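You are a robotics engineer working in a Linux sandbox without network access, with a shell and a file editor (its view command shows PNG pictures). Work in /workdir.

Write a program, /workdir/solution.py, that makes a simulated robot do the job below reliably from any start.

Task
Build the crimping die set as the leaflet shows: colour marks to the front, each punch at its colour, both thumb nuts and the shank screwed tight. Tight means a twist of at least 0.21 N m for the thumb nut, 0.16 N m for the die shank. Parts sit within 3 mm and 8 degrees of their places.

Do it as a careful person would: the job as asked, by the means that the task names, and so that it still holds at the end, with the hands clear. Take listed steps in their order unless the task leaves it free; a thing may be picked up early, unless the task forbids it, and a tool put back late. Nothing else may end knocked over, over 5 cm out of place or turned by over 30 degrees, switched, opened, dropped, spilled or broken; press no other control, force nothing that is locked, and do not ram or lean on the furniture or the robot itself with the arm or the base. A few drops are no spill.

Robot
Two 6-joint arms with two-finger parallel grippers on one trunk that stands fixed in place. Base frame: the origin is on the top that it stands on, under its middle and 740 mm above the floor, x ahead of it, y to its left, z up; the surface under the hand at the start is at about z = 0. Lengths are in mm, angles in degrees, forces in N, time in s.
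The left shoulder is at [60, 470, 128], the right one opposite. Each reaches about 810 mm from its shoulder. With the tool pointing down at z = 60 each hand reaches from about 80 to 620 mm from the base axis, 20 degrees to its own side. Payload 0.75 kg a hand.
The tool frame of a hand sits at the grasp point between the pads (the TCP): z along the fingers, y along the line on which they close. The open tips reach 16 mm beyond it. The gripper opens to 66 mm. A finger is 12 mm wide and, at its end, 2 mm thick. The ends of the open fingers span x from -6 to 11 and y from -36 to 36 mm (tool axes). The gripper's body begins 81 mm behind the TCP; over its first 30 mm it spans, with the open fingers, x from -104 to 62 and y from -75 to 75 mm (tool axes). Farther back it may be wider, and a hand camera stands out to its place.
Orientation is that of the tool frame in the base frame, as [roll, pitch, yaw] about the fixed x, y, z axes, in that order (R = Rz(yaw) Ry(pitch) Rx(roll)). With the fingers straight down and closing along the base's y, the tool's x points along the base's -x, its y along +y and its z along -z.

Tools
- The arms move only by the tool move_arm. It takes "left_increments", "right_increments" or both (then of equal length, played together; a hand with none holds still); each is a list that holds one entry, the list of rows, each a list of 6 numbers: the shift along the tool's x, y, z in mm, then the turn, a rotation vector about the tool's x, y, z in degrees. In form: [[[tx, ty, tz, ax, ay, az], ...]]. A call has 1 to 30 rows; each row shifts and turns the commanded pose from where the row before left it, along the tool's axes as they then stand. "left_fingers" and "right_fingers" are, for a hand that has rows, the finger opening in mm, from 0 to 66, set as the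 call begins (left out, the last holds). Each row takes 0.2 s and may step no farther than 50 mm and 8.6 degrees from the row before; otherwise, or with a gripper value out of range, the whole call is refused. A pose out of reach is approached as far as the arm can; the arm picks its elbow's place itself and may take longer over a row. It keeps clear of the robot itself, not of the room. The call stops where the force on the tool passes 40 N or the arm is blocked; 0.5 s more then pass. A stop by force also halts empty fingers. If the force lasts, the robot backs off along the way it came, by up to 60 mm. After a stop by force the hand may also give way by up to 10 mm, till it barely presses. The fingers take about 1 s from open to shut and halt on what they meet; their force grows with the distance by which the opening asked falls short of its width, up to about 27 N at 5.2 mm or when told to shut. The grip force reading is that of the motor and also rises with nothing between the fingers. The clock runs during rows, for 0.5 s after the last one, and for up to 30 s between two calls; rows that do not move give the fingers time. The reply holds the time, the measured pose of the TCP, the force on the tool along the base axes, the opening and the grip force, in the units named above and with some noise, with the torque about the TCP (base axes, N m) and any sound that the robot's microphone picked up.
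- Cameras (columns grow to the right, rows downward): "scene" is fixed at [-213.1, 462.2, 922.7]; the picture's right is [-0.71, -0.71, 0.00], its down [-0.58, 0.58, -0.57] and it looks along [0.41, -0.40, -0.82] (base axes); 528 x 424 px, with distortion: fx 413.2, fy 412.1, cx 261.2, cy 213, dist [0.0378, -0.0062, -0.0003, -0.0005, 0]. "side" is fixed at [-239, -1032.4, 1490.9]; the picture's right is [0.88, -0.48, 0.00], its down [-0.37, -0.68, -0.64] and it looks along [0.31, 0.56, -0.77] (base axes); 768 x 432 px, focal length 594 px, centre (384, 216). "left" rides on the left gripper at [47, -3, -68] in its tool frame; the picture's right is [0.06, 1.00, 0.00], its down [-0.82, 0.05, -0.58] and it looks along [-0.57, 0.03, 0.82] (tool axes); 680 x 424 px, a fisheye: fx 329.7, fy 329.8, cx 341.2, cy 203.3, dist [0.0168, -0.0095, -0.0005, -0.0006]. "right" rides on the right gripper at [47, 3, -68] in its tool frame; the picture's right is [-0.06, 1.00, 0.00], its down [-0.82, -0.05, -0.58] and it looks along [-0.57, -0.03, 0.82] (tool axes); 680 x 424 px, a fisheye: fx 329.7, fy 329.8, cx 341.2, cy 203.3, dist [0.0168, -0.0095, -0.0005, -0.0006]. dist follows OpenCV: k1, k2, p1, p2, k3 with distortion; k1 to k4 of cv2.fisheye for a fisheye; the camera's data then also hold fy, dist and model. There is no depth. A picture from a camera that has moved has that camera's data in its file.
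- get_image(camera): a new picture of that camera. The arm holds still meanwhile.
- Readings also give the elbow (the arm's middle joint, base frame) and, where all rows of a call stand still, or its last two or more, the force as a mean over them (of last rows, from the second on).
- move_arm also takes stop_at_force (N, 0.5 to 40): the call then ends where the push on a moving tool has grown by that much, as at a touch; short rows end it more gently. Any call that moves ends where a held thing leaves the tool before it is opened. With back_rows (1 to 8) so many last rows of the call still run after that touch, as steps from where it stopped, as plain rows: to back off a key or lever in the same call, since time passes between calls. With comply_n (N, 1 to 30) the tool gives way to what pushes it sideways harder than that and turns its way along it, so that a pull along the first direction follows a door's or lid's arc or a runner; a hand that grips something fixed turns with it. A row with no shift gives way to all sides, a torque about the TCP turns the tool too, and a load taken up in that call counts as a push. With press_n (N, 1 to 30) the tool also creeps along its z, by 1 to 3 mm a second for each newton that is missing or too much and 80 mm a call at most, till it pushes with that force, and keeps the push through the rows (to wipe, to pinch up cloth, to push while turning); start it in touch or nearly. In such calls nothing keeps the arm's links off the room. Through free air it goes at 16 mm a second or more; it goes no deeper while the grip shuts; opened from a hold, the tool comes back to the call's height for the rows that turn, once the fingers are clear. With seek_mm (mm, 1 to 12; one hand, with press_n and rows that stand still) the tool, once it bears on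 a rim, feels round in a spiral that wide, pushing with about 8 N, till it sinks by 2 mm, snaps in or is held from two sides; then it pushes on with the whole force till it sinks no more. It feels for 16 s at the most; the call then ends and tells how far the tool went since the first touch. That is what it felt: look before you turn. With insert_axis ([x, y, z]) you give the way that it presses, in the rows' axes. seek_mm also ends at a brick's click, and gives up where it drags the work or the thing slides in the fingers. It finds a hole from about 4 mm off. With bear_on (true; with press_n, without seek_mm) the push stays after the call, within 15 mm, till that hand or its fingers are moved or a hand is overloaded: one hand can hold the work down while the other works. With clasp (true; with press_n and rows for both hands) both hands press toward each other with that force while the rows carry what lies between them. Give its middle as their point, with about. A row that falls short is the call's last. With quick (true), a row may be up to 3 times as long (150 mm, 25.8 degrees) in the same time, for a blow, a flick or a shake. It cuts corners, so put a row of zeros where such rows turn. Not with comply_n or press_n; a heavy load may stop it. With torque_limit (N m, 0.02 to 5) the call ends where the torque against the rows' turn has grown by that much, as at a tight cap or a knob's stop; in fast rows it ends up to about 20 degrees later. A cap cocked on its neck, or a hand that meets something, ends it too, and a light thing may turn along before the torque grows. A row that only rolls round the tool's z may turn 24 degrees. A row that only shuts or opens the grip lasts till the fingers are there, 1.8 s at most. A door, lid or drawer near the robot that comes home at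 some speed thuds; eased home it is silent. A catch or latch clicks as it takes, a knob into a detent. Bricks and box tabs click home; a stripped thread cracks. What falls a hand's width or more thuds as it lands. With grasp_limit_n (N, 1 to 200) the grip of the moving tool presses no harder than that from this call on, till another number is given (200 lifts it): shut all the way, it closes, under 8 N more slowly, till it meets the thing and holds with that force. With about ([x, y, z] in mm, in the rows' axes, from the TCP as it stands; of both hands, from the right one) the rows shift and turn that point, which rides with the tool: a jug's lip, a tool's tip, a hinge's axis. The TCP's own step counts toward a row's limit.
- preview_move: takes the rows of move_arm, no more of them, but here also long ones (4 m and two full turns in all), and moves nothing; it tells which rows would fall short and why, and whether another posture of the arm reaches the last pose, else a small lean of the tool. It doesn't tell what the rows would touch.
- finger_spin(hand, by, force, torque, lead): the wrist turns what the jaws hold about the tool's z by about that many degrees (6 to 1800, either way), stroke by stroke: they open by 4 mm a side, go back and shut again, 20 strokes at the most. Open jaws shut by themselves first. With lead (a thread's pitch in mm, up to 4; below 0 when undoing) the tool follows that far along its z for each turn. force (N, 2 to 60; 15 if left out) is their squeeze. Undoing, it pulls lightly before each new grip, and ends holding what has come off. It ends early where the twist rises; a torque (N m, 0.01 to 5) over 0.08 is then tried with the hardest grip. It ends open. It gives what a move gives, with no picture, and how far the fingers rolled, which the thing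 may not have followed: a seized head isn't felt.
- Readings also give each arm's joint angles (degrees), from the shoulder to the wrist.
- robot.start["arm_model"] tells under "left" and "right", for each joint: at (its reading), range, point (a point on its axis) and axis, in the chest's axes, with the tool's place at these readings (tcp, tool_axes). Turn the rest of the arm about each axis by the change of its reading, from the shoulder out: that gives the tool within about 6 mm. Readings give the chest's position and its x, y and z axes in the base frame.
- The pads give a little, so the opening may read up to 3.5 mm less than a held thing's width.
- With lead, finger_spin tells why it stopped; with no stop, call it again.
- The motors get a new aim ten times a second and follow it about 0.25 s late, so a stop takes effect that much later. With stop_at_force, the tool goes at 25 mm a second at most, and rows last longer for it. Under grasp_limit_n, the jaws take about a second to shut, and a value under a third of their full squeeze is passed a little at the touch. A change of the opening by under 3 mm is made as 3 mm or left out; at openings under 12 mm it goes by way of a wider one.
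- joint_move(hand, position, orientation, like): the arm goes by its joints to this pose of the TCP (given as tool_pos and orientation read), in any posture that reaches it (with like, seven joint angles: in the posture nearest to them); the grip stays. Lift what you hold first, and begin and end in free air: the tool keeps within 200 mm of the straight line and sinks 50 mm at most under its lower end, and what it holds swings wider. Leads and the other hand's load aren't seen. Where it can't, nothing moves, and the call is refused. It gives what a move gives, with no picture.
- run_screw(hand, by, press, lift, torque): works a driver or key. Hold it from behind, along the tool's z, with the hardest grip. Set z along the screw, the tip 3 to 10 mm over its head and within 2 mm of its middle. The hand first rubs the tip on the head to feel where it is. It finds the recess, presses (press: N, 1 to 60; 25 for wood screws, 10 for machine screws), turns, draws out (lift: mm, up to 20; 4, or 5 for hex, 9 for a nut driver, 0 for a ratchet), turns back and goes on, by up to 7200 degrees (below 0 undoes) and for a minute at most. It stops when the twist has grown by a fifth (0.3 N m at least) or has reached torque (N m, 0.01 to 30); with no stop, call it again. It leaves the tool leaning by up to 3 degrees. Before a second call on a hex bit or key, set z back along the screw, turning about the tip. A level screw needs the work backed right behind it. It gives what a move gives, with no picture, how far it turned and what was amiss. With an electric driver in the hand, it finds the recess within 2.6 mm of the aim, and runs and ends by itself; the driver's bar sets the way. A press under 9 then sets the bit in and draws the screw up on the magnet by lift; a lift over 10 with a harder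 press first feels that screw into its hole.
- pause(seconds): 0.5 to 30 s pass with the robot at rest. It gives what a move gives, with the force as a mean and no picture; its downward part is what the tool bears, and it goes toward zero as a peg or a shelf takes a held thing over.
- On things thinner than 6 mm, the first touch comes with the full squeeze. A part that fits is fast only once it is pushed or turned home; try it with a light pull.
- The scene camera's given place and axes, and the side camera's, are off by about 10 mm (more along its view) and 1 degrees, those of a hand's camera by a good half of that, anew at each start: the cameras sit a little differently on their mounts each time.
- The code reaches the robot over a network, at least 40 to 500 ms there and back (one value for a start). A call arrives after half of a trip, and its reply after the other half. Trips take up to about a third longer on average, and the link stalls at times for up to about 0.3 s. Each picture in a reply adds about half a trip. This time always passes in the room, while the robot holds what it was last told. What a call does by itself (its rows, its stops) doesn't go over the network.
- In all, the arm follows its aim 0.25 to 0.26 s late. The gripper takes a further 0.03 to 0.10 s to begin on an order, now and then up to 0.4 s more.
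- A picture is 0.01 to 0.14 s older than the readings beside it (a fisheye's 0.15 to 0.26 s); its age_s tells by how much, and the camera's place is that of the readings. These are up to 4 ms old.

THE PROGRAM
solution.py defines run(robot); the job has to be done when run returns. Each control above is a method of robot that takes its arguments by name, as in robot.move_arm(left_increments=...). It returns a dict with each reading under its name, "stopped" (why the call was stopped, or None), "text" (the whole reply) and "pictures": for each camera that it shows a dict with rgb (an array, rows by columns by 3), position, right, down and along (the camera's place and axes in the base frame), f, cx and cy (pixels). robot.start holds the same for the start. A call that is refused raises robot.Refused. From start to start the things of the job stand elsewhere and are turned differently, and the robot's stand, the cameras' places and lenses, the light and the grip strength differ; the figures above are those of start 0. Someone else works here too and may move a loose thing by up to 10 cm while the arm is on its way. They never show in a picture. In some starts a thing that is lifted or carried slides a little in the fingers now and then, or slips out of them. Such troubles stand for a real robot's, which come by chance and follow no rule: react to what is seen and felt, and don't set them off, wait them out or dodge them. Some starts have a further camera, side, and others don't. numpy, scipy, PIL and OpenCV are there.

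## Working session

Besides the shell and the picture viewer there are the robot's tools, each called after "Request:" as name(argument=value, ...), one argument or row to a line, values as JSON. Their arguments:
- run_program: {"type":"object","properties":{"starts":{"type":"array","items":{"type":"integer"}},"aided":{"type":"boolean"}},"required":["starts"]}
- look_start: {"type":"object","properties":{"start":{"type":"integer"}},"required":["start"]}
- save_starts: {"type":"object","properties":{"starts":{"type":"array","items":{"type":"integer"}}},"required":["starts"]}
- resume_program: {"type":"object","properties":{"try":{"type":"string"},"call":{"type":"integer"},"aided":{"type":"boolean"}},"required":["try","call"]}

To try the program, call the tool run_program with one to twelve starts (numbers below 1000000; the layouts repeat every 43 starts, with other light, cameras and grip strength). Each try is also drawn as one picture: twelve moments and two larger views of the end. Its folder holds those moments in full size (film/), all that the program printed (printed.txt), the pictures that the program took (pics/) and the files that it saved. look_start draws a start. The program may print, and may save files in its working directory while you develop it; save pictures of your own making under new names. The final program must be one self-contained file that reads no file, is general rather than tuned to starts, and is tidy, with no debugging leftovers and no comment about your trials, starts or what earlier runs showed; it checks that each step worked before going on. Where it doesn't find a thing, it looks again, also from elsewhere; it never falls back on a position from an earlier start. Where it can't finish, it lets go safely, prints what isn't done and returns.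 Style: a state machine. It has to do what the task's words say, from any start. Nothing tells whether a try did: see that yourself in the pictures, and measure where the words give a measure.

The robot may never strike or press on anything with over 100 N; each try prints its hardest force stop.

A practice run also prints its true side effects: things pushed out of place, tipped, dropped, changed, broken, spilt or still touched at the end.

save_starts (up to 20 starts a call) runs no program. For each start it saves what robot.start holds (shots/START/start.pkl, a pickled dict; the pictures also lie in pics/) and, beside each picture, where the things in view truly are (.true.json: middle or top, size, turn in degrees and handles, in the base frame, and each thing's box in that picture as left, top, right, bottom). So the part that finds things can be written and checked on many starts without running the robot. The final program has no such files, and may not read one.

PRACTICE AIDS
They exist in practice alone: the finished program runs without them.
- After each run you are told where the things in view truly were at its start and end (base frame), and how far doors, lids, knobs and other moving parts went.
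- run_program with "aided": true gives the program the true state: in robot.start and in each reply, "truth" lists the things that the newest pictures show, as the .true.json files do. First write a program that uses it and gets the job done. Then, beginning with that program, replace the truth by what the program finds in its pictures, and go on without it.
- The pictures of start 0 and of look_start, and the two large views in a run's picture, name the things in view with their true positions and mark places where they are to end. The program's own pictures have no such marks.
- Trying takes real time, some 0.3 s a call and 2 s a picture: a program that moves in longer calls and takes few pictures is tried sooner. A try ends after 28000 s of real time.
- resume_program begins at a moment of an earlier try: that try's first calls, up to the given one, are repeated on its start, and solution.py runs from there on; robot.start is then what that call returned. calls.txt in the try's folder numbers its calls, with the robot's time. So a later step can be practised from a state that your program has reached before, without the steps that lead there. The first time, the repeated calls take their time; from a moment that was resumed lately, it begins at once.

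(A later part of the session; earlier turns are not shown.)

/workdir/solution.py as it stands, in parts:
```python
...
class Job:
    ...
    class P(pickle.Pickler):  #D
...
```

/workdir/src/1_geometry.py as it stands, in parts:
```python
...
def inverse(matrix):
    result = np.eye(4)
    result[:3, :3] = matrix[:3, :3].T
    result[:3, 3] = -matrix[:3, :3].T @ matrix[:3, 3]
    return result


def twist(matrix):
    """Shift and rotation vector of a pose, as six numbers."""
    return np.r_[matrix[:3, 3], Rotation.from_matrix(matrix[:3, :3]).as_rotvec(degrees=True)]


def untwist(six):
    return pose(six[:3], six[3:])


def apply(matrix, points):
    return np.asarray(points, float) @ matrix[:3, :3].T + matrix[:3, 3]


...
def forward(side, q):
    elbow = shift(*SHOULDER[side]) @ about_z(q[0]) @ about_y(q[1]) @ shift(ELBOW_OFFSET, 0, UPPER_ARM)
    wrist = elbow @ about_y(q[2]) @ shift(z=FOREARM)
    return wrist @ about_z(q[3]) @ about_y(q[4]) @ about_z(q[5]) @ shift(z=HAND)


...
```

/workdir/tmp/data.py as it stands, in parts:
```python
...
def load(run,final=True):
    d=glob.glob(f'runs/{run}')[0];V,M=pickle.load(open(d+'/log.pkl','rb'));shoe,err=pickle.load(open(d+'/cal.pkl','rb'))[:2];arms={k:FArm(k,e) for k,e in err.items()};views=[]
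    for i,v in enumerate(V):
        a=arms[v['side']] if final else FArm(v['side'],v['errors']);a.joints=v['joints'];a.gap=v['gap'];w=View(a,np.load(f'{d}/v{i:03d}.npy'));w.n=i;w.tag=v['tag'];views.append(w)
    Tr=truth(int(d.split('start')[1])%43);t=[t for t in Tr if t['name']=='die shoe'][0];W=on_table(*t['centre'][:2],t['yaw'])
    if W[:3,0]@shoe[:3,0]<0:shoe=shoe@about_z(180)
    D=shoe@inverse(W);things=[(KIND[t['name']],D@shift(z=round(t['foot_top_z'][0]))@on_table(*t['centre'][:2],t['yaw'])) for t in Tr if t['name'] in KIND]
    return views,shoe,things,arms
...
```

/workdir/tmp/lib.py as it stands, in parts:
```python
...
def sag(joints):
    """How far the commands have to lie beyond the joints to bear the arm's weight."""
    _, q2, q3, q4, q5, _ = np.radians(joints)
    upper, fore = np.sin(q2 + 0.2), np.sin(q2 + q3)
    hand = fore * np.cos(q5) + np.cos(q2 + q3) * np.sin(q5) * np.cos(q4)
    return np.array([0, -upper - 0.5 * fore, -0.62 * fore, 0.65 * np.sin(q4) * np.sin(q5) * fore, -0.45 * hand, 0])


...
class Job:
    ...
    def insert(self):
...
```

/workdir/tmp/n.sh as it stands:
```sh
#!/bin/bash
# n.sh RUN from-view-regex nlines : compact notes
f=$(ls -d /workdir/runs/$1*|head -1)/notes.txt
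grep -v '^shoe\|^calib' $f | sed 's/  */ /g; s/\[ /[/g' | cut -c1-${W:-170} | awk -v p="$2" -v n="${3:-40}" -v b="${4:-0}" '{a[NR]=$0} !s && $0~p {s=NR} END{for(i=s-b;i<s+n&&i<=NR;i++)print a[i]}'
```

Request:
run_program(
  starts=[2,9],
)

```text
start 2: the program ran to its end; ended at 309 s after 166 calls; force stops 0; side effects: none; picture: runs/018_start2/film.png
truly, at the start (base frame, mm): die shoe middle [220.0, -52.0, 63.0], turned -2.0 degrees; anvil middle [407.0, 65.0, 12.0], turned 84.0 degrees; strip guide middle [233.0, 66.0, 10.0], turned -168.0 degrees; stop post middle [224.0, 107.0, 20.0], turned -19.0 degrees; die spring middle [418.0, 230.0, 25.0], turned -108.0 degrees; guide bush middle [320.0, 336.0, 14.0], turned 115.0 degrees; strip guide middle [337.0, 400.0, 10.0], turned -26.0 degrees; stop post middle [191.0, 316.0, 20.0], turned 112.0 degrees; die spring middle [85.0, 252.0, 25.0], turned -147.0 degrees; guide bush middle [113.0, 159.0, 14.0], turned -88.0 degrees; punch plate middle [314.0, 126.0, 6.0], turned 88.0 degrees; wire punch middle [135.0, -331.0, 26.0], turned -96.0 degrees; sleeve punch middle [144.0, -248.0, 26.0], turned -96.0 degrees; trim punch middle [140.0, -289.0, 26.0], turned -96.0 degrees; top plate middle [414.0, -202.0, 11.0], turned 106.0 degrees; thumb nut middle [239.0, -251.0, 8.0], turned -79.0 degrees
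truly, at the end (base frame, mm): die shoe middle [220.0, -52.0, 63.0], turned -2.0 degrees; anvil middle [221.0, -52.0, 34.0], turned 179.0 degrees; strip guide middle [233.0, 66.0, 10.0], turned -168.0 degrees; stop post middle [224.0, 107.0, 20.0], turned -19.0 degrees; die spring middle [418.0, 230.0, 25.0], turned -108.0 degrees; guide bush middle [320.0, 336.0, 14.0], turned 115.0 degrees; strip guide middle [259.0, 413.0, 10.0], turned -36.0 degrees; stop post middle [191.0, 316.0, 20.0], turned 112.0 degrees; die spring middle [85.0, 252.0, 25.0], turned -147.0 degrees; guide bush middle [113.0, 159.0, 14.0], turned -88.0 degrees; punch plate middle [314.0, 126.0, 6.0], turned 88.0 degrees; wire punch middle [135.0, -331.0, 26.0], turned -96.0 degrees; sleeve punch middle [144.0, -248.0, 26.0], turned -96.0 degrees; trim punch middle [140.0, -289.0, 26.0], turned -96.0 degrees; top plate middle [414.0, -202.0, 11.0], turned 106.0 degrees; thumb nut middle [239.0, -251.0, 8.0], turned -79.0 degrees
approach: the strip guide is not where it was
grasp: the fingers did not close on the strip guide
grasp: the fingers did not close on the strip guide
grasp: the fingers did not close on the strip guide
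Not done: strip guide, strip guide, stop post, stop post, spring, spring, guide bush, guide bush, punch plate, red punch, yellow punch, green punch, top plate, thumb nut, thumb nut, shank

start 9: the program ran to its end; ended at 598 s after 464 calls; force stops 0; side effects: none; picture: runs/018_start9/film.png
truly, at the start (base frame, mm): die shoe middle [307.0, 43.0, 63.0], turned -96.0 degrees; anvil middle [262.0, 226.0, 12.0], turned -8.0 degrees; strip guide middle [429.0, 9.0, 10.0], turned -105.0 degrees; stop post middle [331.0, 270.0, 20.0], turned 6.0 degrees; die spring middle [142.0, 215.0, 25.0], turned 68.0 degrees; guide bush middle [543.0, 449.0, 14.0], turned 60.0 degrees; strip guide middle [184.0, -80.0, 10.0], turned -41.0 degrees; stop post middle [176.0, 359.0, 20.0], turned 138.0 degrees; die spring middle [455.0, 314.0, 25.0], turned 158.0 degrees; guide bush middle [285.0, 308.0, 14.0], turned -175.0 degrees; punch plate middle [441.0, 158.0, 6.0], turned 82.0 degrees; wire punch middle [191.0, -319.0, 26.0], turned -82.0 degrees; sleeve punch middle [179.0, -236.0, 26.0], turned -82.0 degrees; trim punch middle [185.0, -277.0, 26.0], turned -82.0 degrees; top plate middle [482.0, -168.0, 11.0], turned 106.0 degrees; thumb nut middle [268.0, -195.0, 8.0], turned -121.0 degrees
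truly, at the end (base frame, mm): die shoe middle [307.0, 43.0, 63.0], turned -96.0 degrees; anvil middle [307.0, 43.0, 34.0], turned -96.0 degrees; strip guide middle [269.0, 47.0, 32.0], turned -96.0 degrees; stop post middle [302.0, -5.0, 42.0], turned -50.0 degrees; die spring middle [315.0, 118.0, 47.0], turned -11.0 degrees; guide bush middle [300.0, -33.0, 86.0], turned -7.0 degrees; strip guide middle [345.0, 39.0, 32.0], turned -96.0 degrees; stop post middle [312.0, 90.0, 42.0], turned -95.0 degrees; die spring middle [300.0, -33.0, 47.0], turned 115.0 degrees; guide bush middle [315.0, 119.0, 86.0], turned 14.0 degrees; punch plate middle [441.0, 158.0, 6.0], turned 82.0 degrees; wire punch middle [191.0, -319.0, 26.0], turned -82.0 degrees; sleeve punch middle [179.0, -236.0, 26.0], turned -82.0 degrees; trim punch middle [185.0, -277.0, 26.0], turned -82.0 degrees; top plate middle [482.0, -168.0, 11.0], turned 106.0 degrees; thumb nut middle [268.0, -195.0, 8.0], turned -121.0 degrees
approach: move_arm was refused: row 22 steps farther than a row can; nothing moved
recover: move_arm was refused: row 1 steps farther than a row can; nothing moved
approach: move_arm was refused: row 11 steps farther than a row can; nothing moved
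recover: move_arm was refused: row 1 steps farther than a row can; nothing moved
Not done: punch plate, red punch, yellow punch, green punch, top plate, thumb nut, thumb nut, shank
```

```bash
cd /workdir && tmp/n.sh 018_start2 TROUBLE 18 3 | grep -v ==; echo; grep 'close\|left \|seek\|seated' runs/018_start9/notes.txt | grep -v '^plan\|^shoe\|^fing' | sed 's/  */ /g' | tr '\n' ';' | sed 's/seated/\nseated/g' | cut -c1-400; W=300 tmp/n.sh 018_start9 'seated.*bush' 1 5; python tmp/ov.py 110 1.6 4 018_start2 "[40,41,42,43]"
```

```text
plan strip guide upright [334.1 403.4] left 5.22 None [221.9 -12.7 22. ] [-71. 36. 72. -0.8 71.6 -69.2]
 part 38 strip guide upright 0.02 0.04 102 [6.7 1.2 -2.1 0.4 -2.7 -0.8]
TROUBLE the strip guide is not where it was
found strip guide on its side 0.71 [256.2 412.2 -0.1] 145.17
plan strip guide on its side [256.2 412.2] left 54.02 on its side [106. 34.5 7. ] [-83.3 23.7 98.5 -0.8 57.7 -82.5]
 part 40 strip guide on its side 0.78 0.81 105 [-0.4 -0.3 0.4 0.5 0. 0.3]
 close 2.1/2.4 1.6/3.5 1.0/-1.0
 part 41 strip guide on its side 0.75 0.70 105 [0.3 0. 0.9 0.2 0.1 -0.3]
 close
 lower 1.2/9.0:1 0.8/2.1:1 0.2/-0.4:1
 gap [2.9 5.1 2.6 0.7 0.4 4.3] 13.00 19.03 33.20 [0. -0.3 0.7 0.1 0.1 0.1]
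TROUBLE the fingers did not close on the strip guide

 close 1.3/3.4 0.6/1.2; close 0.5/3.8 1.6/1.2 0.9/-0.1; close 1.1/1.1; close 0.2/-0.8; left 4.07; seek 0.66 -0.25; 
seated 38 anvil 0.69 97 [ 0.2 0.4 0.3 1.1 -0.3 179.7]; close 0.5/3.1 0.2/1.8; close 0.9/2.5 0.7/3.0 1.0/2.7 1.0/-0.0; close 0.4/5.5 0.6/1.2; close 1.0/2.4 0.5/1.6 0.4/1.5; left -0.15; 
seated 44 strip guide 0.68 77 [ 0.7 -0.4 -1.9 -2.3 5.1 179.7]; close 1.7/8.7 0.7/1.7; close 1.4/-3.0 1.3/-2.8 1.7/4.0 2.1/-2.8 3.0/-1.3 1.8/1.9 1.0/-0.6; close 0.6/5.5 2.2/2.4 0.7/0.2; close 0.7/1.9 0.4/1.1; left 0.10; 
seated 50 strip guide 0.89 79 [ -0.2 -0.1 0.7 -0.3 -0.8 179.9]; close 1.1/3.0 1.5/4.9 1.1/-0.6; close 0.8/3.2 1.3/-0.7 0.4/-0.5; close 1.5/8.2 1.4/0.3; close 1.0/2.3 0.7/-0.6 1.3/-3.0 0.3/-1.4; left 0.06; 
seated 56 stop post 0.96 46 [ 1.8 -0.4 0.6 -1.1 -2.2 30. ]; close 0.7/2.9 1.0/1.4; close 0.5/1.3; close 1.4/2.7 0.4/1.3; close 0.2/4.2 1.0/1.8 0.7/0.6 1.1/-0.0 0.4/-1.6; left 0.66; 
seated 62 stop post 0.86 44 [ -1.4 0. 0.5 -3.1 1.3 -135. ]; close 0.8/3.1 0.3/2.0 0.6/-0.1; close 0.6/1.3; close 2.0/4.0 0.6/0.9; close 1.3/1.2 0.4/0.5; left 2.51; 
seated 68 spring 0.82 66 [-1.2 0.3 2.6 -0.3 -0.4 75. ]; close 0.8/3.7 0.1/2.2 0.6/0.2; close 0.3/2.1 0.4/1.2; close 0.5/1.3; close 0.4/4.3 0.8/2.3 0.6/-0.9 0.5/-0.0 0.3/-0.7; left 2.58; 
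seated 74 spring 0.70 63 [-0.4 -0.4 2.7 -0.4 -1.4 45. ]; close 1.0/3.6 0.4/1.5; close 0.9/6.6 1.6/-0.5 1.2/-1.2 0.3/0.8; close 1.2/4.9 0.9/1.0; close 1.1/-0.2 0.6/-0.1 0.1/-0.3; left 1.31; 
seated 80 guide bush 0.61 80 [ 0.6 0.9 0.7 1.7 -2.7 75. ]; close 1.2/3.5 1.4/0.1; close 1.1/1.1 1.2/0.6 0.6/0.1; close 0.7/2.5 0.6/1.6; close; left 0.72; 
seated 86 guide bush 0.67 82 [-0.4 -0.2 2. -0.3 -1.5 30. ];
 lower 0.5/36.0:1 0.9/35.1:-1 0.8/34.6:1 0.4/32.1:0 0.4/25.2:2 0.7/18.2:1 0.6/11.6:1 0.8/4.9:4 1.7/4.4:10 1.8/4.3:13
 left 1.31
== release t=533 calls=406
== verify t=539 calls=411
 shoe 80 0.73 436 [-0.3 0.3 1. 0. 0.7 0.1]
 seated 80 guide bush 0.61 80 [0.6 0.9 0.7 1.7 -2.7 75. ]
```

View /workdir/tmp/a.png

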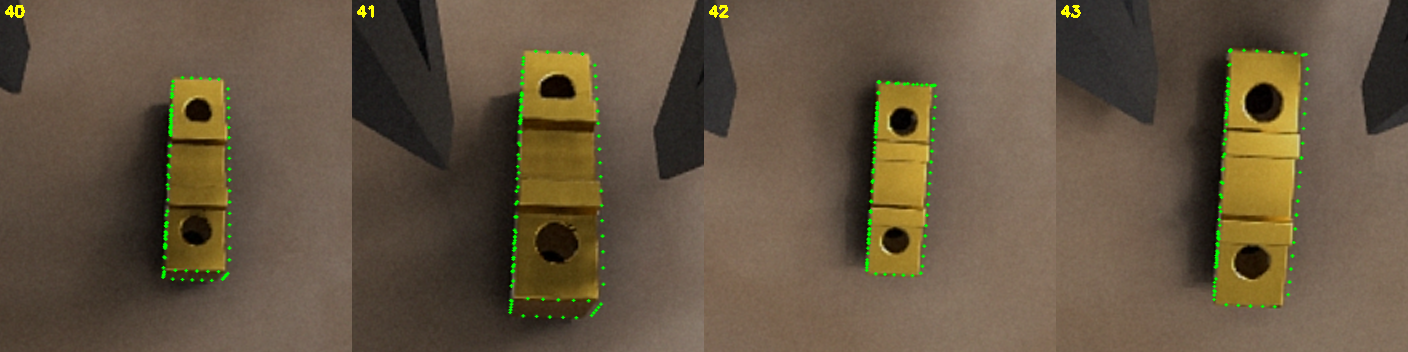

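```bash
cd /workdir && grep -n 'calls=' runs/018_start9/notes.txt | sed -n '18,22p' | tr '\n' ' '; grep gap runs/018_start9/notes.txt | cut -c1-45 | tr '\n' ' '; cat > tmp/mv3.py <<'EOF'
import sys,glob; sys.path.insert(0,'tmp')
from lib import *
np.set_printoptions(precision=2)
M=pickle.load(open('runs/018_start9/log.pkl','rb'))[1]
i=[k for k,m in enumerate(M) if m[1]>float(sys.argv[1])][0]
for p,m in zip(M[i-1:i+22],M[i:i+23]): print(m[0][0],m[8],'cmd',(m[3]-p[3])[[0,1,2,4]],'moved',(m[4]-m[2])[[0,1,2,4]],'lag',(m[3]-m[4]-sag(m[4]))[[0,1,2,4]],m[5][2])
print(m[4])
EOF
python tmp/mv3.py $(grep '== approach' runs/018_start9/notes.txt | sed -n 3p | sed 's/.*t=//; s/ .*//') | sed 's/  */ /g'
```

```text
126:== choose t=246 calls=143 128:== approach t=246 calls=143 133:== grasp t=264 calls=156 136:== lift t=271 calls=162 138:== align t=273 calls=165   gap [3.1 5.2 5.  0.8 1.9 3.6] 19.80 20.13 3   gap [3.1 7.3 5.1 0.5 2.  3.4] 13.10 14.03 3   gap [2.6 6.3 2.3 1.7 0.7 3.4] 13.10 14.11 3   gap [3.4 5.6 4.6 1.2 0.7 3.9] 13.30 14.65 3   gap [3.6 7.5 4.2 1.3 0.8 4.6] 13.10 14.72 3   gap [4.2 6.7 4.  1.8 0.7 4. ] 29.00 30.14 3   gap [3.4 6.2 4.7 1.  1.2 3.6] 29.00 30.02 3   gap [2.5 5.9 3.6 0.8 0.4 3.4] 22.30 22.84 3   gap [3.3 6.5 3.2 1.4 0.7 3.5] 22.80 23.03 3 l 4 cmd [ 0. -1.44 -3.2 4.6 ] moved [-0.05 -1.58 -2.63 3.99] lag [-0.32 -0.79 -0.48 0.08] -3.8
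l 17 cmd [ 57.56 -50.43 42.37 9.99] moved [ 56.85 -51.48 41.15 10.33] lag [ 0.39 -0.54 0.74 -0.26] 2.9
r 17 cmd [ 52.04 68.63 -69.44 -9.08] moved [ 51.92 69.27 -70.33 -7.8 ] lag [-0.06 0.41 0.27 -0.15] 1.1
r 4 cmd [-0.34 0.83 3.64 -4.62] moved [-0.11 0.55 3.15 -4.51] lag [-0.3 0.69 0.76 -0.25] 2.6
r 2 cmd [ 0. 0.24 0.67 -0.52] moved [-0.07 0.29 0.77 -0.72] lag [-0.22 0.65 0.66 -0.06] 2.2
r 2 cmd [ 0.49 -1.47 1.21 -0.6 ] moved [ 0.02 0.02 1.56 -0.83] lag [ 0.24 -0.84 0.31 0.16] -0.1
r 2 cmd [ 0. -0.21 0.4 -0.61] moved [-0. -0.3 0.55 -0.5 ] lag [ 0.24 -0.76 0.15 0.06] -1.5
r 2 cmd [ 0. -0.02 -1.08 0. ] moved [ 0.02 -0.02 -1.2 0.61] lag [ 0.23 -0.76 0.27 -0.55] -0.9
r 2 cmd [ 0. -0.04 1.23 0.1 ] moved [-0.02 -0.28 1.79 -0.96] lag [ 0.25 -0.52 -0.29 0.51] -0.1
r 2 cmd [ 0. 1.36 -0.94 0.4 ] moved [ 0.01 0.03 -0.36 0.69] lag [ 0.24 0.81 -0.88 0.22] -1.2
r 2 cmd [ 0. 0.18 -0.35 -0.37] moved [ 0.02 0.22 -0.93 -0.22] lag [ 0.22 0.78 -0.3 0.09] 0.8
r 2 cmd [ 0. 0.02 0.85 -0.11] moved [-0.02 -0.06 0.58 -0.46] lag [ 0.23 0.86 -0.03 0.43] 0.5
r 2 cmd [ 0. 0.26 0.6 -0.65] moved [-0.01 0.04 0.7 -0.68] lag [ 0.24 1.08 -0.14 0.46] 1.3
r 2 cmd [ 0. 0.35 0.37 -0.56] moved [0.01 0.65 0.12 0.14] lag [ 0.24 0.79 0.11 -0.25] 1.1
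r 2 cmd [ 0. -1.22 0.61 -1.14] moved [ 0.02 0.11 0.36 -1.29] lag [ 0.21 -0.54 0.36 -0.09] -0.8
r 2 cmd [ 0. -0.01 0.49 -0.38] moved [-0.01 -0.07 0.56 -0.49] lag [ 0.22 -0.48 0.29 0.02] 0.2
r 2 cmd [ 0. 1.35 0.15 -0.13] moved [ 0.01 0.14 0.35 -0.13] lag [0.21 0.74 0.09 0.02] -0.1
r 4 cmd [0. 0. 0. 0.] moved [-0.05 -0.01 0.08 -0.34] lag [0.26 0.75 0.01 0.36] 3.6
r 2 cmd [ 0. -1.62 -1.17 0.98] moved [ 0.05 -0.07 -1.26 1.83] lag [ 0.2 -0.8 0.11 -0.5 ] -2.0
r 4 cmd [ 0. -0.88 -5.01 6.05] moved [ 0.01 -0.75 -4.08 5.33] lag [ 0.2 -0.93 -0.81 0.22] -4.1
r 11 cmd [ 16.59 -15.05 10.71 4.77] moved [ 16.53 -15.54 10.27 4.62] lag [ 0.26 -0.59 -0.37 0.37] -0.4
r 9 cmd [ -0.64 2.72 14.46 -16.08] moved [ -0.18 1.27 14.18 -15.96] lag [-0.21 0.86 -0.11 0.26] 0.9
r 2 cmd [ 0.57 0.24 0.25 -0.32] moved [-0.02 0.27 0.08 -0.15] lag [0.38 0.83 0.06 0.09] 1.7
[ 68.71 38.47 64.85 -1.28 66.07 -13.85]
```

```bash
cd /workdir && cat src/1_geometry.py > solution.py && cat >> solution.py <<'EOF'
def run(robot):
    np.set_printoptions(precision=2,suppress=True,linewidth=200)
    J=lambda r:np.delete(r['right_joint angles'],2)
    q=np.array([50,30,62,0,75,0.]);A=forward('right',q)
    robot.joint_move(hand='right',position=A[:3,3].tolist(),orientation=Rotation.from_matrix(A[:3,:3]).as_euler("xyz", degrees=True).tolist(),like=np.insert(q,2,0).tolist())
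    for d,n in (((0,1,0),1),((0,-1.2,0),1),((0,1.3,0),1),((0,-1.2,0),1),((1.4,0,0),1),((0,0.5,-0.6),1),((0,0,0.6),1),((-1.5,0,0),1),((0,1.3,0),4),((0,-1.2,0),4),((0,1.3,0),4),((0,-1.2,0),4)):
        q[[1,2,4]]+=d;B=forward('right',q);row=(twist(inverse(A)@B)/n).tolist();A=B
        a=J(robot.move_arm(right_increments=[[row]*n]));b=J(robot.pause(seconds=0.5));c=J(robot.pause(seconds=0.5));e=J(robot.pause(seconds=2))
        print(d,n,*[(q-x)[[1,2,4]].round(1) for x in (a,b,c,e)])
EOF
```

```text
(no output)
```

Request:
resume_program(
  try="018_start9",
  call=1,
)

```text
start 9: the program ran to its end; ended at 70 s after 49 calls; force stops 0; side effects: none; picture: runs/019_start9/film.png
truly, at the start (base frame, mm): die shoe middle [307.0, 43.0, 63.0], turned -96.0 degrees; anvil middle [262.0, 226.0, 12.0], turned -8.0 degrees; strip guide middle [429.0, 9.0, 10.0], turned -105.0 degrees; stop post middle [331.0, 270.0, 20.0], turned 6.0 degrees; die spring middle [142.0, 215.0, 25.0], turned 68.0 degrees; guide bush middle [543.0, 449.0, 14.0], turned 60.0 degrees; strip guide middle [184.0, -80.0, 10.0], turned -41.0 degrees; stop post middle [176.0, 359.0, 20.0], turned 138.0 degrees; die spring middle [455.0, 314.0, 25.0], turned 158.0 degrees; guide bush middle [285.0, 308.0, 14.0], turned -175.0 degrees; punch plate middle [441.0, 158.0, 6.0], turned 82.0 degrees; wire punch middle [191.0, -319.0, 26.0], turned -82.0 degrees; sleeve punch middle [179.0, -236.0, 26.0], turned -82.0 degrees; trim punch middle [185.0, -277.0, 26.0], turned -82.0 degrees; top plate middle [482.0, -168.0, 11.0], turned 106.0 degrees; thumb nut middle [268.0, -195.0, 8.0], turned -121.0 degrees
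truly, at the end (base frame, mm): die shoe middle [307.0, 43.0, 63.0], turned -96.0 degrees; anvil middle [262.0, 226.0, 12.0], turned -8.0 degrees; strip guide middle [429.0, 9.0, 10.0], turned -105.0 degrees; stop post middle [331.0, 270.0, 20.0], turned 6.0 degrees; die spring middle [142.0, 215.0, 25.0], turned 68.0 degrees; guide bush middle [543.0, 449.0, 14.0], turned 60.0 degrees; strip guide middle [184.0, -80.0, 10.0], turned -41.0 degrees; stop post middle [176.0, 359.0, 20.0], turned 138.0 degrees; die spring middle [455.0, 314.0, 25.0], turned 158.0 degrees; guide bush middle [285.0, 308.0, 14.0], turned -175.0 degrees; punch plate middle [441.0, 158.0, 6.0], turned 82.0 degrees; wire punch middle [191.0, -319.0, 26.0], turned -82.0 degrees; sleeve punch middle [179.0, -236.0, 26.0], turned -82.0 degrees; trim punch middle [185.0, -277.0, 26.0], turned -82.0 degrees; top plate middle [482.0, -168.0, 11.0], turned 106.0 degrees; thumb nut middle [268.0, -195.0, 8.0], turned -121.0 degrees
(0, 1, 0) 1 [-0.7  0.  -0.1] [-0.7 -0.1 -0.1] [-0.7 -0.1 -0.1] [-0.7 -0.2 -0.1]
(0, -1.2, 0) 1 [-0.8 -1.1 -0.3] [-0.8 -1.  -0.3] [-0.8 -1.  -0.3] [-0.8 -0.9 -0.3]
(0, 1.3, 0) 1 [-0.9 -0.  -0.2] [-0.9 -0.  -0.3] [-0.9 -0.1 -0.3] [-0.9 -0.1 -0.2]
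(0, -1.2, 0) 1 [-0.9 -1.3  0.2] [-0.9 -1.3  0.2] [-0.9 -1.3  0.2] [-0.9 -1.2  0.2]
(1.4, 0, 0) 1 [-0.4 -1.1  0. ] [-0.5 -1.   0. ] [-0.5 -1.   0. ] [-0.5 -1.   0. ]
(0, 0.5, -0.6) 1 [-0.6 -0.5 -0.3] [-0.6 -0.5 -0.2] [-0.6 -0.5 -0.2] [-0.6 -0.5 -0.2]
(0, 0, 0.6) 1 [-0.6 -0.5  0.1] [-0.6 -0.5  0. ] [-0.7 -0.5 -0.1] [-0.7 -0.5 -0.1]
(-1.5, 0, 0) 1 [-2.2 -0.5 -0.4] [-2.2 -0.5 -0.5] [-2.1 -0.4 -0.5] [-2.1 -0.3 -0.5]
(0, 1.3, 0) 4 [-1.9 -0.3  0.2] [-1.9 -0.4  0.2] [-1.8 -0.4  0.2] [-1.8 -0.5  0.2]
(0, -1.2, 0) 4 [-1.7 -0.9 -0.3] [-1.7 -0.9 -0.3] [-1.7 -0.8 -0.3] [-1.7 -0.7 -0.3]
(0, 1.3, 0) 4 [-1.7 -0.4  0.2] [-1.6 -0.4  0.2] [-1.6 -0.5  0.2] [-1.6 -0.5  0.2]
(0, -1.2, 0) 4 [-1.6 -1.1 -0.1] [-1.5 -1.1 -0.1] [-1.5 -1.  -0.1] [-1.5 -0.9 -0.1]
```

```bash
cd /workdir && cat src/1_geometry.py > solution.py && cat >> solution.py <<'EOF'
def run(robot):
    np.set_printoptions(precision=2,suppress=True,linewidth=250)
    J=lambda r:np.delete(r['right_joint angles'],2)
    q=np.array([50,30,62,0,75,0.]);A=forward('right',q)
    robot.joint_move(hand='right',position=A[:3,3].tolist(),orientation=Rotation.from_matrix(A[:3,:3]).as_euler("xyz", degrees=True).tolist(),like=np.insert(q,2,0).tolist())
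    for name,d,n in (('j5+',(0,0,.15),14),('j5-',(0,0,-.15),14),('j3+',(0,.15,0),14),('j3-',(0,-.15,0),14),('j2+',(.15,0,0),14),('none',(0,0,0),8)):
        L=[]
        for i in range(n):
            q[[1,2,4]]+=d;B=forward('right',q);row=twist(inverse(A)@B).tolist();A=B
            L.append((q-J(robot.move_arm(right_increments=[[row]])))[[1,2,4]])
        for j,l in zip('235',np.array(L).T): print(name,j,*(l*100).round().astype(int))
EOF
```

```text
(no output)
```

Request:
resume_program(
  try="018_start9",
  call=1,
)

```text
start 9: the program ran to its end; ended at 62 s after 79 calls; force stops 0; side effects: none; picture: runs/020_start9/film.png
truly, at the start (base frame, mm): die shoe middle [307.0, 43.0, 63.0], turned -96.0 degrees; anvil middle [262.0, 226.0, 12.0], turned -8.0 degrees; strip guide middle [429.0, 9.0, 10.0], turned -105.0 degrees; stop post middle [331.0, 270.0, 20.0], turned 6.0 degrees; die spring middle [142.0, 215.0, 25.0], turned 68.0 degrees; guide bush middle [543.0, 449.0, 14.0], turned 60.0 degrees; strip guide middle [184.0, -80.0, 10.0], turned -41.0 degrees; stop post middle [176.0, 359.0, 20.0], turned 138.0 degrees; die spring middle [455.0, 314.0, 25.0], turned 158.0 degrees; guide bush middle [285.0, 308.0, 14.0], turned -175.0 degrees; punch plate middle [441.0, 158.0, 6.0], turned 82.0 degrees; wire punch middle [191.0, -319.0, 26.0], turned -82.0 degrees; sleeve punch middle [179.0, -236.0, 26.0], turned -82.0 degrees; trim punch middle [185.0, -277.0, 26.0], turned -82.0 degrees; top plate middle [482.0, -168.0, 11.0], turned 106.0 degrees; thumb nut middle [268.0, -195.0, 8.0], turned -121.0 degrees
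truly, at the end (base frame, mm): die shoe middle [307.0, 43.0, 63.0], turned -96.0 degrees; anvil middle [262.0, 226.0, 12.0], turned -8.0 degrees; strip guide middle [429.0, 9.0, 10.0], turned -105.0 degrees; stop post middle [331.0, 270.0, 20.0], turned 6.0 degrees; die spring middle [142.0, 215.0, 25.0], turned 68.0 degrees; guide bush middle [543.0, 449.0, 14.0], turned 60.0 degrees; strip guide middle [184.0, -80.0, 10.0], turned -41.0 degrees; stop post middle [176.0, 359.0, 20.0], turned 138.0 degrees; die spring middle [455.0, 314.0, 25.0], turned 158.0 degrees; guide bush middle [285.0, 308.0, 14.0], turned -175.0 degrees; punch plate middle [441.0, 158.0, 6.0], turned 82.0 degrees; wire punch middle [191.0, -319.0, 26.0], turned -82.0 degrees; sleeve punch middle [179.0, -236.0, 26.0], turned -82.0 degrees; trim punch middle [185.0, -277.0, 26.0], turned -82.0 degrees; top plate middle [482.0, -168.0, 11.0], turned 106.0 degrees; thumb nut middle [268.0, -195.0, 8.0], turned -121.0 degrees
j5+ 2 -70 -80 -80 -80 -80 -80 -80 -80 -80 -80 -80 -80 -80 -80
j5+ 3 0 -30 -30 -40 -40 -40 -40 -40 -40 -40 -40 -40 -40 -40
j5+ 5 -5 -20 -5 10 25 40 -15 0 15 30 15 -10 5 20
j5- 2 -80 -90 -90 -100 -100 -100 -100 -100 -100 -100 -100 -100 -100 -100
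j5- 3 -40 -40 -40 -40 -30 -30 -30 -30 -30 -30 -30 -30 -30 -30
j5- 5 5 -10 -25 -30 -45 -10 -25 -40 -55 0 -15 -40 -55 0
j3+ 2 -100 -100 -100 -100 -100 -100 -100 -100 -100 -100 -110 -110 -110 -110
j3+ 3 -15 0 -5 -30 -25 -30 -25 -20 -5 0 5 -20 -25 -10
j3+ 5 -20 -10 0 20 20 20 10 0 -10 -10 0 10 0 0
j3- 2 -110 -110 -110 -110 -110 -110 -110 -110 -110 -110 -110 -110 -110 -110
j3- 3 -25 -20 -35 -50 -45 -50 -55 -70 -75 -90 -55 -70 -75 -90
j3- 5 -30 -60 -10 -20 -40 -10 -20 10 -10 -20 -50 -50 30 20
j2+ 2 -95 -80 -65 -50 -45 -50 -55 -40 -75 -60 -55 -40 -65 -50
j2+ 3 -90 -90 -90 -80 -80 -80 -70 -70 -70 -60 -60 -60 -60 -60
j2+ 5 10 40 -10 -10 20 10 -10 30 -30 -30 0 20 -10 0
none 2 -50 -60 -60 -60 -60 -60 -60 -60
none 3 -60 -60 -60 -60 -70 -70 -70 -70
none 5 10 10 10 10 10 10 10 10
```

```bash
cd /workdir && cat src/1_geometry.py > solution.py && cat >> solution.py <<'EOF'
def run(robot):
    np.set_printoptions(precision=2,suppress=True,linewidth=250)
    J=lambda r:np.delete(r['right_joint angles'],2)
    q=np.array([50,30,62,0,75,0.]);A=forward('right',q)
    robot.joint_move(hand='right',position=A[:3,3].tolist(),orientation=Rotation.from_matrix(A[:3,:3]).as_euler("xyz", degrees=True).tolist(),like=np.insert(q,2,0).tolist())
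    for name,row,n,js in (('rz',(0,0,0,0,0,.1),30,[5]),('ry',(0,0,0,0,.1,0),30,[1,2,4]),('ty',(0,.3,0,0,0,0),30,[0,3,5]),('tx',(.3,0,0,0,0,0),30,[1,2,4]),('tz',(0,0,.3,0,0,0),30,[1,2,4])):
        L=[];P=[]
        for i in range(n):
            A=A@untwist(np.array(row,float));r=robot.move_arm(right_increments=[[list(row)]])
            L.append(J(r));P.append(apply(inverse(A),r['right_tool_pos']))
        for j in js: print(name,j+1,*(np.diff(np.array(L)[:,j])*10).round().astype(int))
        if name[0]=='t': print(name,'pos',*(np.array(P)[:,'xyz'.index(name[1])]*10).round().astype(int))
EOF
```

```text
(no output)
```

Request:
resume_program(
  try="018_start9",
  call=1,
)

```text
start 9: the program ran to its end; ended at 117 s after 151 calls; force stops 0; side effects: none; picture: runs/021_start9/film.png
truly, at the start (base frame, mm): die shoe middle [307.0, 43.0, 63.0], turned -96.0 degrees; anvil middle [262.0, 226.0, 12.0], turned -8.0 degrees; strip guide middle [429.0, 9.0, 10.0], turned -105.0 degrees; stop post middle [331.0, 270.0, 20.0], turned 6.0 degrees; die spring middle [142.0, 215.0, 25.0], turned 68.0 degrees; guide bush middle [543.0, 449.0, 14.0], turned 60.0 degrees; strip guide middle [184.0, -80.0, 10.0], turned -41.0 degrees; stop post middle [176.0, 359.0, 20.0], turned 138.0 degrees; die spring middle [455.0, 314.0, 25.0], turned 158.0 degrees; guide bush middle [285.0, 308.0, 14.0], turned -175.0 degrees; punch plate middle [441.0, 158.0, 6.0], turned 82.0 degrees; wire punch middle [191.0, -319.0, 26.0], turned -82.0 degrees; sleeve punch middle [179.0, -236.0, 26.0], turned -82.0 degrees; trim punch middle [185.0, -277.0, 26.0], turned -82.0 degrees; top plate middle [482.0, -168.0, 11.0], turned 106.0 degrees; thumb nut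 middle [268.0, -195.0, 8.0], turned -121.0 degrees
truly, at the end (base frame, mm): die shoe middle [307.0, 43.0, 63.0], turned -96.0 degrees; anvil middle [262.0, 226.0, 12.0], turned -8.0 degrees; strip guide middle [429.0, 9.0, 10.0], turned -105.0 degrees; stop post middle [331.0, 270.0, 20.0], turned 6.0 degrees; die spring middle [142.0, 215.0, 25.0], turned 68.0 degrees; guide bush middle [543.0, 449.0, 14.0], turned 60.0 degrees; strip guide middle [184.0, -80.0, 10.0], turned -41.0 degrees; stop post middle [176.0, 359.0, 20.0], turned 138.0 degrees; die spring middle [455.0, 314.0, 25.0], turned 158.0 degrees; guide bush middle [285.0, 308.0, 14.0], turned -175.0 degrees; punch plate middle [441.0, 158.0, 6.0], turned 82.0 degrees; wire punch middle [191.0, -319.0, 26.0], turned -82.0 degrees; sleeve punch middle [179.0, -236.0, 26.0], turned -82.0 degrees; trim punch middle [185.0, -277.0, 26.0], turned -82.0 degrees; top plate middle [482.0, -168.0, 11.0], turned 106.0 degrees; thumb nut middle [268.0, -195.0, 8.0], turned -121.0 degrees
rz 6 0 0 0 1 0 0 0 4 0 0 0 0 1 5 0 0 0 0 5 0 0 0 0 0 6 0 0 0 0
ry 2 0 0 2 0 0 0 0 1 0 1 0 0 5 0 0 0 5 0 0 0 3 0 0 0 2 0 0 1 0
ry 3 -1 0 -4 -1 0 0 0 -1 -1 0 0 -1 -8 0 -1 0 -8 0 0 -1 -4 -1 0 0 -4 -1 0 -1 0
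ry 5 0 0 9 0 0 0 0 4 1 0 0 0 9 0 0 0 8 0 0 -1 7 1 0 0 6 1 0 0 0
ty 1 0 0 0 0 0 0 0 0 0 1 0 0 0 1 0 0 0 1 0 1 0 0 1 0 0 1 0 0 0
ty 4 0 0 0 0 0 0 0 0 -1 -1 0 0 0 0 0 0 0 0 0 0 0 0 0 -1 0 0 0 0 0
ty 6 0 0 0 0 0 0 0 0 1 0 0 0 1 0 0 0 0 1 0 1 0 0 0 1 0 1 0 0 0
ty pos 5 1 -3 -5 -8 -11 -14 -16 -21 -25 -29 -31 -33 -30 -32 -30 -35 -37 -34 -32 -29 -31 -32 -35 -33 -32 -31 -32 -35 -37
tx 2 0 0 0 0 0 0 0 0 0 0 0 0 0 0 -1 0 0 0 0 0 -1 -1 0 -2 0 -2 0 -1 0
tx 3 0 0 0 1 0 0 0 4 2 0 3 2 0 0 2 1 0 0 5 0 0 3 0 3 0 5 0 0 0
tx 5 0 0 -1 0 0 0 0 -2 -1 0 -2 0 0 0 -1 0 0 0 -3 0 0 0 0 -2 0 -3 0 0 0
tx pos 44 39 36 28 25 23 21 18 24 29 27 32 34 32 30 36 33 31 28 35 32 30 38 35 37 35 40 37 34 32
tz 2 0 0 -1 0 0 0 0 0 0 -1 0 0 0 0 0 0 0 -1 0 0 0 0 0 0 0 0 0 0 0
tz 3 0 0 1 0 0 0 1 0 0 1 0 0 2 0 1 0 0 0 0 0 0 0 0 1 0 0 0 0 0
tz 5 0 -1 0 0 -2 0 0 0 -1 0 0 -1 -1 -1 0 0 0 0 0 -1 0 0 -1 0 -1 -1 0 0 -1
tz pos 196 193 189 185 182 180 176 172 169 169 165 162 160 164 161 158 155 152 148 145 142 139 136 132 129 127 124 121 119 117
```

```bash
cd /workdir && cat src/1_geometry.py > solution.py && cat >> solution.py <<'EOF'
def run(robot):
    np.set_printoptions(precision=2,suppress=True,linewidth=250)
    J=lambda r:np.delete(r['right_joint angles'],2)
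    q=np.array([50,30,62,0,75,0.]);A=forward('right',q)
    robot.joint_move(hand='right',position=A[:3,3].tolist(),orientation=Rotation.from_matrix(A[:3,:3]).as_euler("xyz", degrees=True).tolist(),like=np.insert(q,2,0).tolist())
    for k in (1,3):
      for name,d,n in (('j5+',(0,0,.15),10),('j3+',(0,.15,0),10),('j3-',(0,-.15,0),10)):
        L=[]
        for i in range(n):
            q[[1,2,4]]+=d;B=forward('right',q);row=twist(inverse(A)@B).tolist();A=B
            L.append((q-J(robot.move_arm(right_increments=[[row]+[[0,-2.3,0,0,0,0],[0,2.3,0,0,0,0]]*k])))[[0,1,2,4]])
        for j,l in zip('1235',np.array(L).T): print(k,name,j,*(l*100).round().astype(int))
EOF
```

```text
(no output)
```

Request:
resume_program(
  try="018_start9",
  call=1,
)

```text
start 9: the program ran to its end; ended at 96 s after 61 calls; force stops 0; side effects: none; picture: runs/022_start9/film.png
truly, at the start (base frame, mm): die shoe middle [307.0, 43.0, 63.0], turned -96.0 degrees; anvil middle [262.0, 226.0, 12.0], turned -8.0 degrees; strip guide middle [429.0, 9.0, 10.0], turned -105.0 degrees; stop post middle [331.0, 270.0, 20.0], turned 6.0 degrees; die spring middle [142.0, 215.0, 25.0], turned 68.0 degrees; guide bush middle [543.0, 449.0, 14.0], turned 60.0 degrees; strip guide middle [184.0, -80.0, 10.0], turned -41.0 degrees; stop post middle [176.0, 359.0, 20.0], turned 138.0 degrees; die spring middle [455.0, 314.0, 25.0], turned 158.0 degrees; guide bush middle [285.0, 308.0, 14.0], turned -175.0 degrees; punch plate middle [441.0, 158.0, 6.0], turned 82.0 degrees; wire punch middle [191.0, -319.0, 26.0], turned -82.0 degrees; sleeve punch middle [179.0, -236.0, 26.0], turned -82.0 degrees; trim punch middle [185.0, -277.0, 26.0], turned -82.0 degrees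; top plate middle [482.0, -168.0, 11.0], turned 106.0 degrees; thumb nut middle [268.0, -195.0, 8.0], turned -121.0 degrees
truly, at the end (base frame, mm): die shoe middle [307.0, 43.0, 63.0], turned -96.0 degrees; anvil middle [262.0, 226.0, 12.0], turned -8.0 degrees; strip guide middle [429.0, 9.0, 10.0], turned -105.0 degrees; stop post middle [331.0, 270.0, 20.0], turned 6.0 degrees; die spring middle [142.0, 215.0, 25.0], turned 68.0 degrees; guide bush middle [543.0, 449.0, 14.0], turned 60.0 degrees; strip guide middle [184.0, -80.0, 10.0], turned -41.0 degrees; stop post middle [176.0, 359.0, 20.0], turned 138.0 degrees; die spring middle [455.0, 314.0, 25.0], turned 158.0 degrees; guide bush middle [285.0, 308.0, 14.0], turned -175.0 degrees; punch plate middle [441.0, 158.0, 6.0], turned 82.0 degrees; wire punch middle [191.0, -319.0, 26.0], turned -82.0 degrees; sleeve punch middle [179.0, -236.0, 26.0], turned -82.0 degrees; trim punch middle [185.0, -277.0, 26.0], turned -82.0 degrees; top plate middle [482.0, -168.0, 11.0], turned 106.0 degrees; thumb nut middle [268.0, -195.0, 8.0], turned -121.0 degrees
1 j5+ 1 -10 -10 -10 -10 -10 -10 -10 -10 -10 -10
1 j5+ 2 -70 -70 -80 -80 -80 -80 -80 -80 -80 -80
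1 j5+ 3 -30 -50 -50 -50 -50 -50 -50 -50 -50 -50
1 j5+ 5 15 30 -35 -20 5 20 -5 10 -15 0
1 j3+ 1 -10 -10 -10 -10 -10 -10 -10 0 0 0
1 j3+ 2 -80 -90 -90 -90 -90 -90 -90 -90 -90 -90
1 j3+ 3 -35 -20 -15 -40 -25 -60 -45 -40 -55 -40
1 j3+ 5 -30 -10 10 30 20 30 10 20 50 0
1 j3- 1 0 0 0 0 0 0 0 0 0 0
1 j3- 2 -90 -90 -90 -100 -110 -110 -110 -110 -110 -110
1 j3- 3 -55 -70 -45 -10 -25 -40 -45 -50 -55 -30
1 j3- 5 0 -10 -30 -70 0 -20 -50 -20 -30 -50
3 j5+ 1 0 0 0 0 0 0 0 0 0 0
3 j5+ 2 -110 -110 -110 -110 -110 -110 -110 -110 -110 -110
3 j5+ 3 -30 -20 -20 -20 -30 -50 -40 -40 -40 -40
3 j5+ 5 -35 -20 15 -20 5 30 -25 -10 5 20
3 j3+ 1 10 10 10 10 10 10 10 10 10 10
3 j3+ 2 -110 -110 -110 -110 -110 -110 -110 -120 -120 -120
3 j3+ 3 -25 -10 5 10 -15 -40 -15 -20 -25 -10
3 j3+ 5 -30 -10 -50 -20 0 20 -30 -10 10 -20
3 j3- 1 10 10 10 10 10 10 10 10 10 10
3 j3- 2 -120 -120 -120 -120 -120 -120 -120 -120 -120 -120
3 j3- 3 -25 -40 -45 -40 -55 -50 -35 -30 -45 -40
3 j3- 5 -50 0 -20 -40 -30 -40 -20 -40 -10 -30
```

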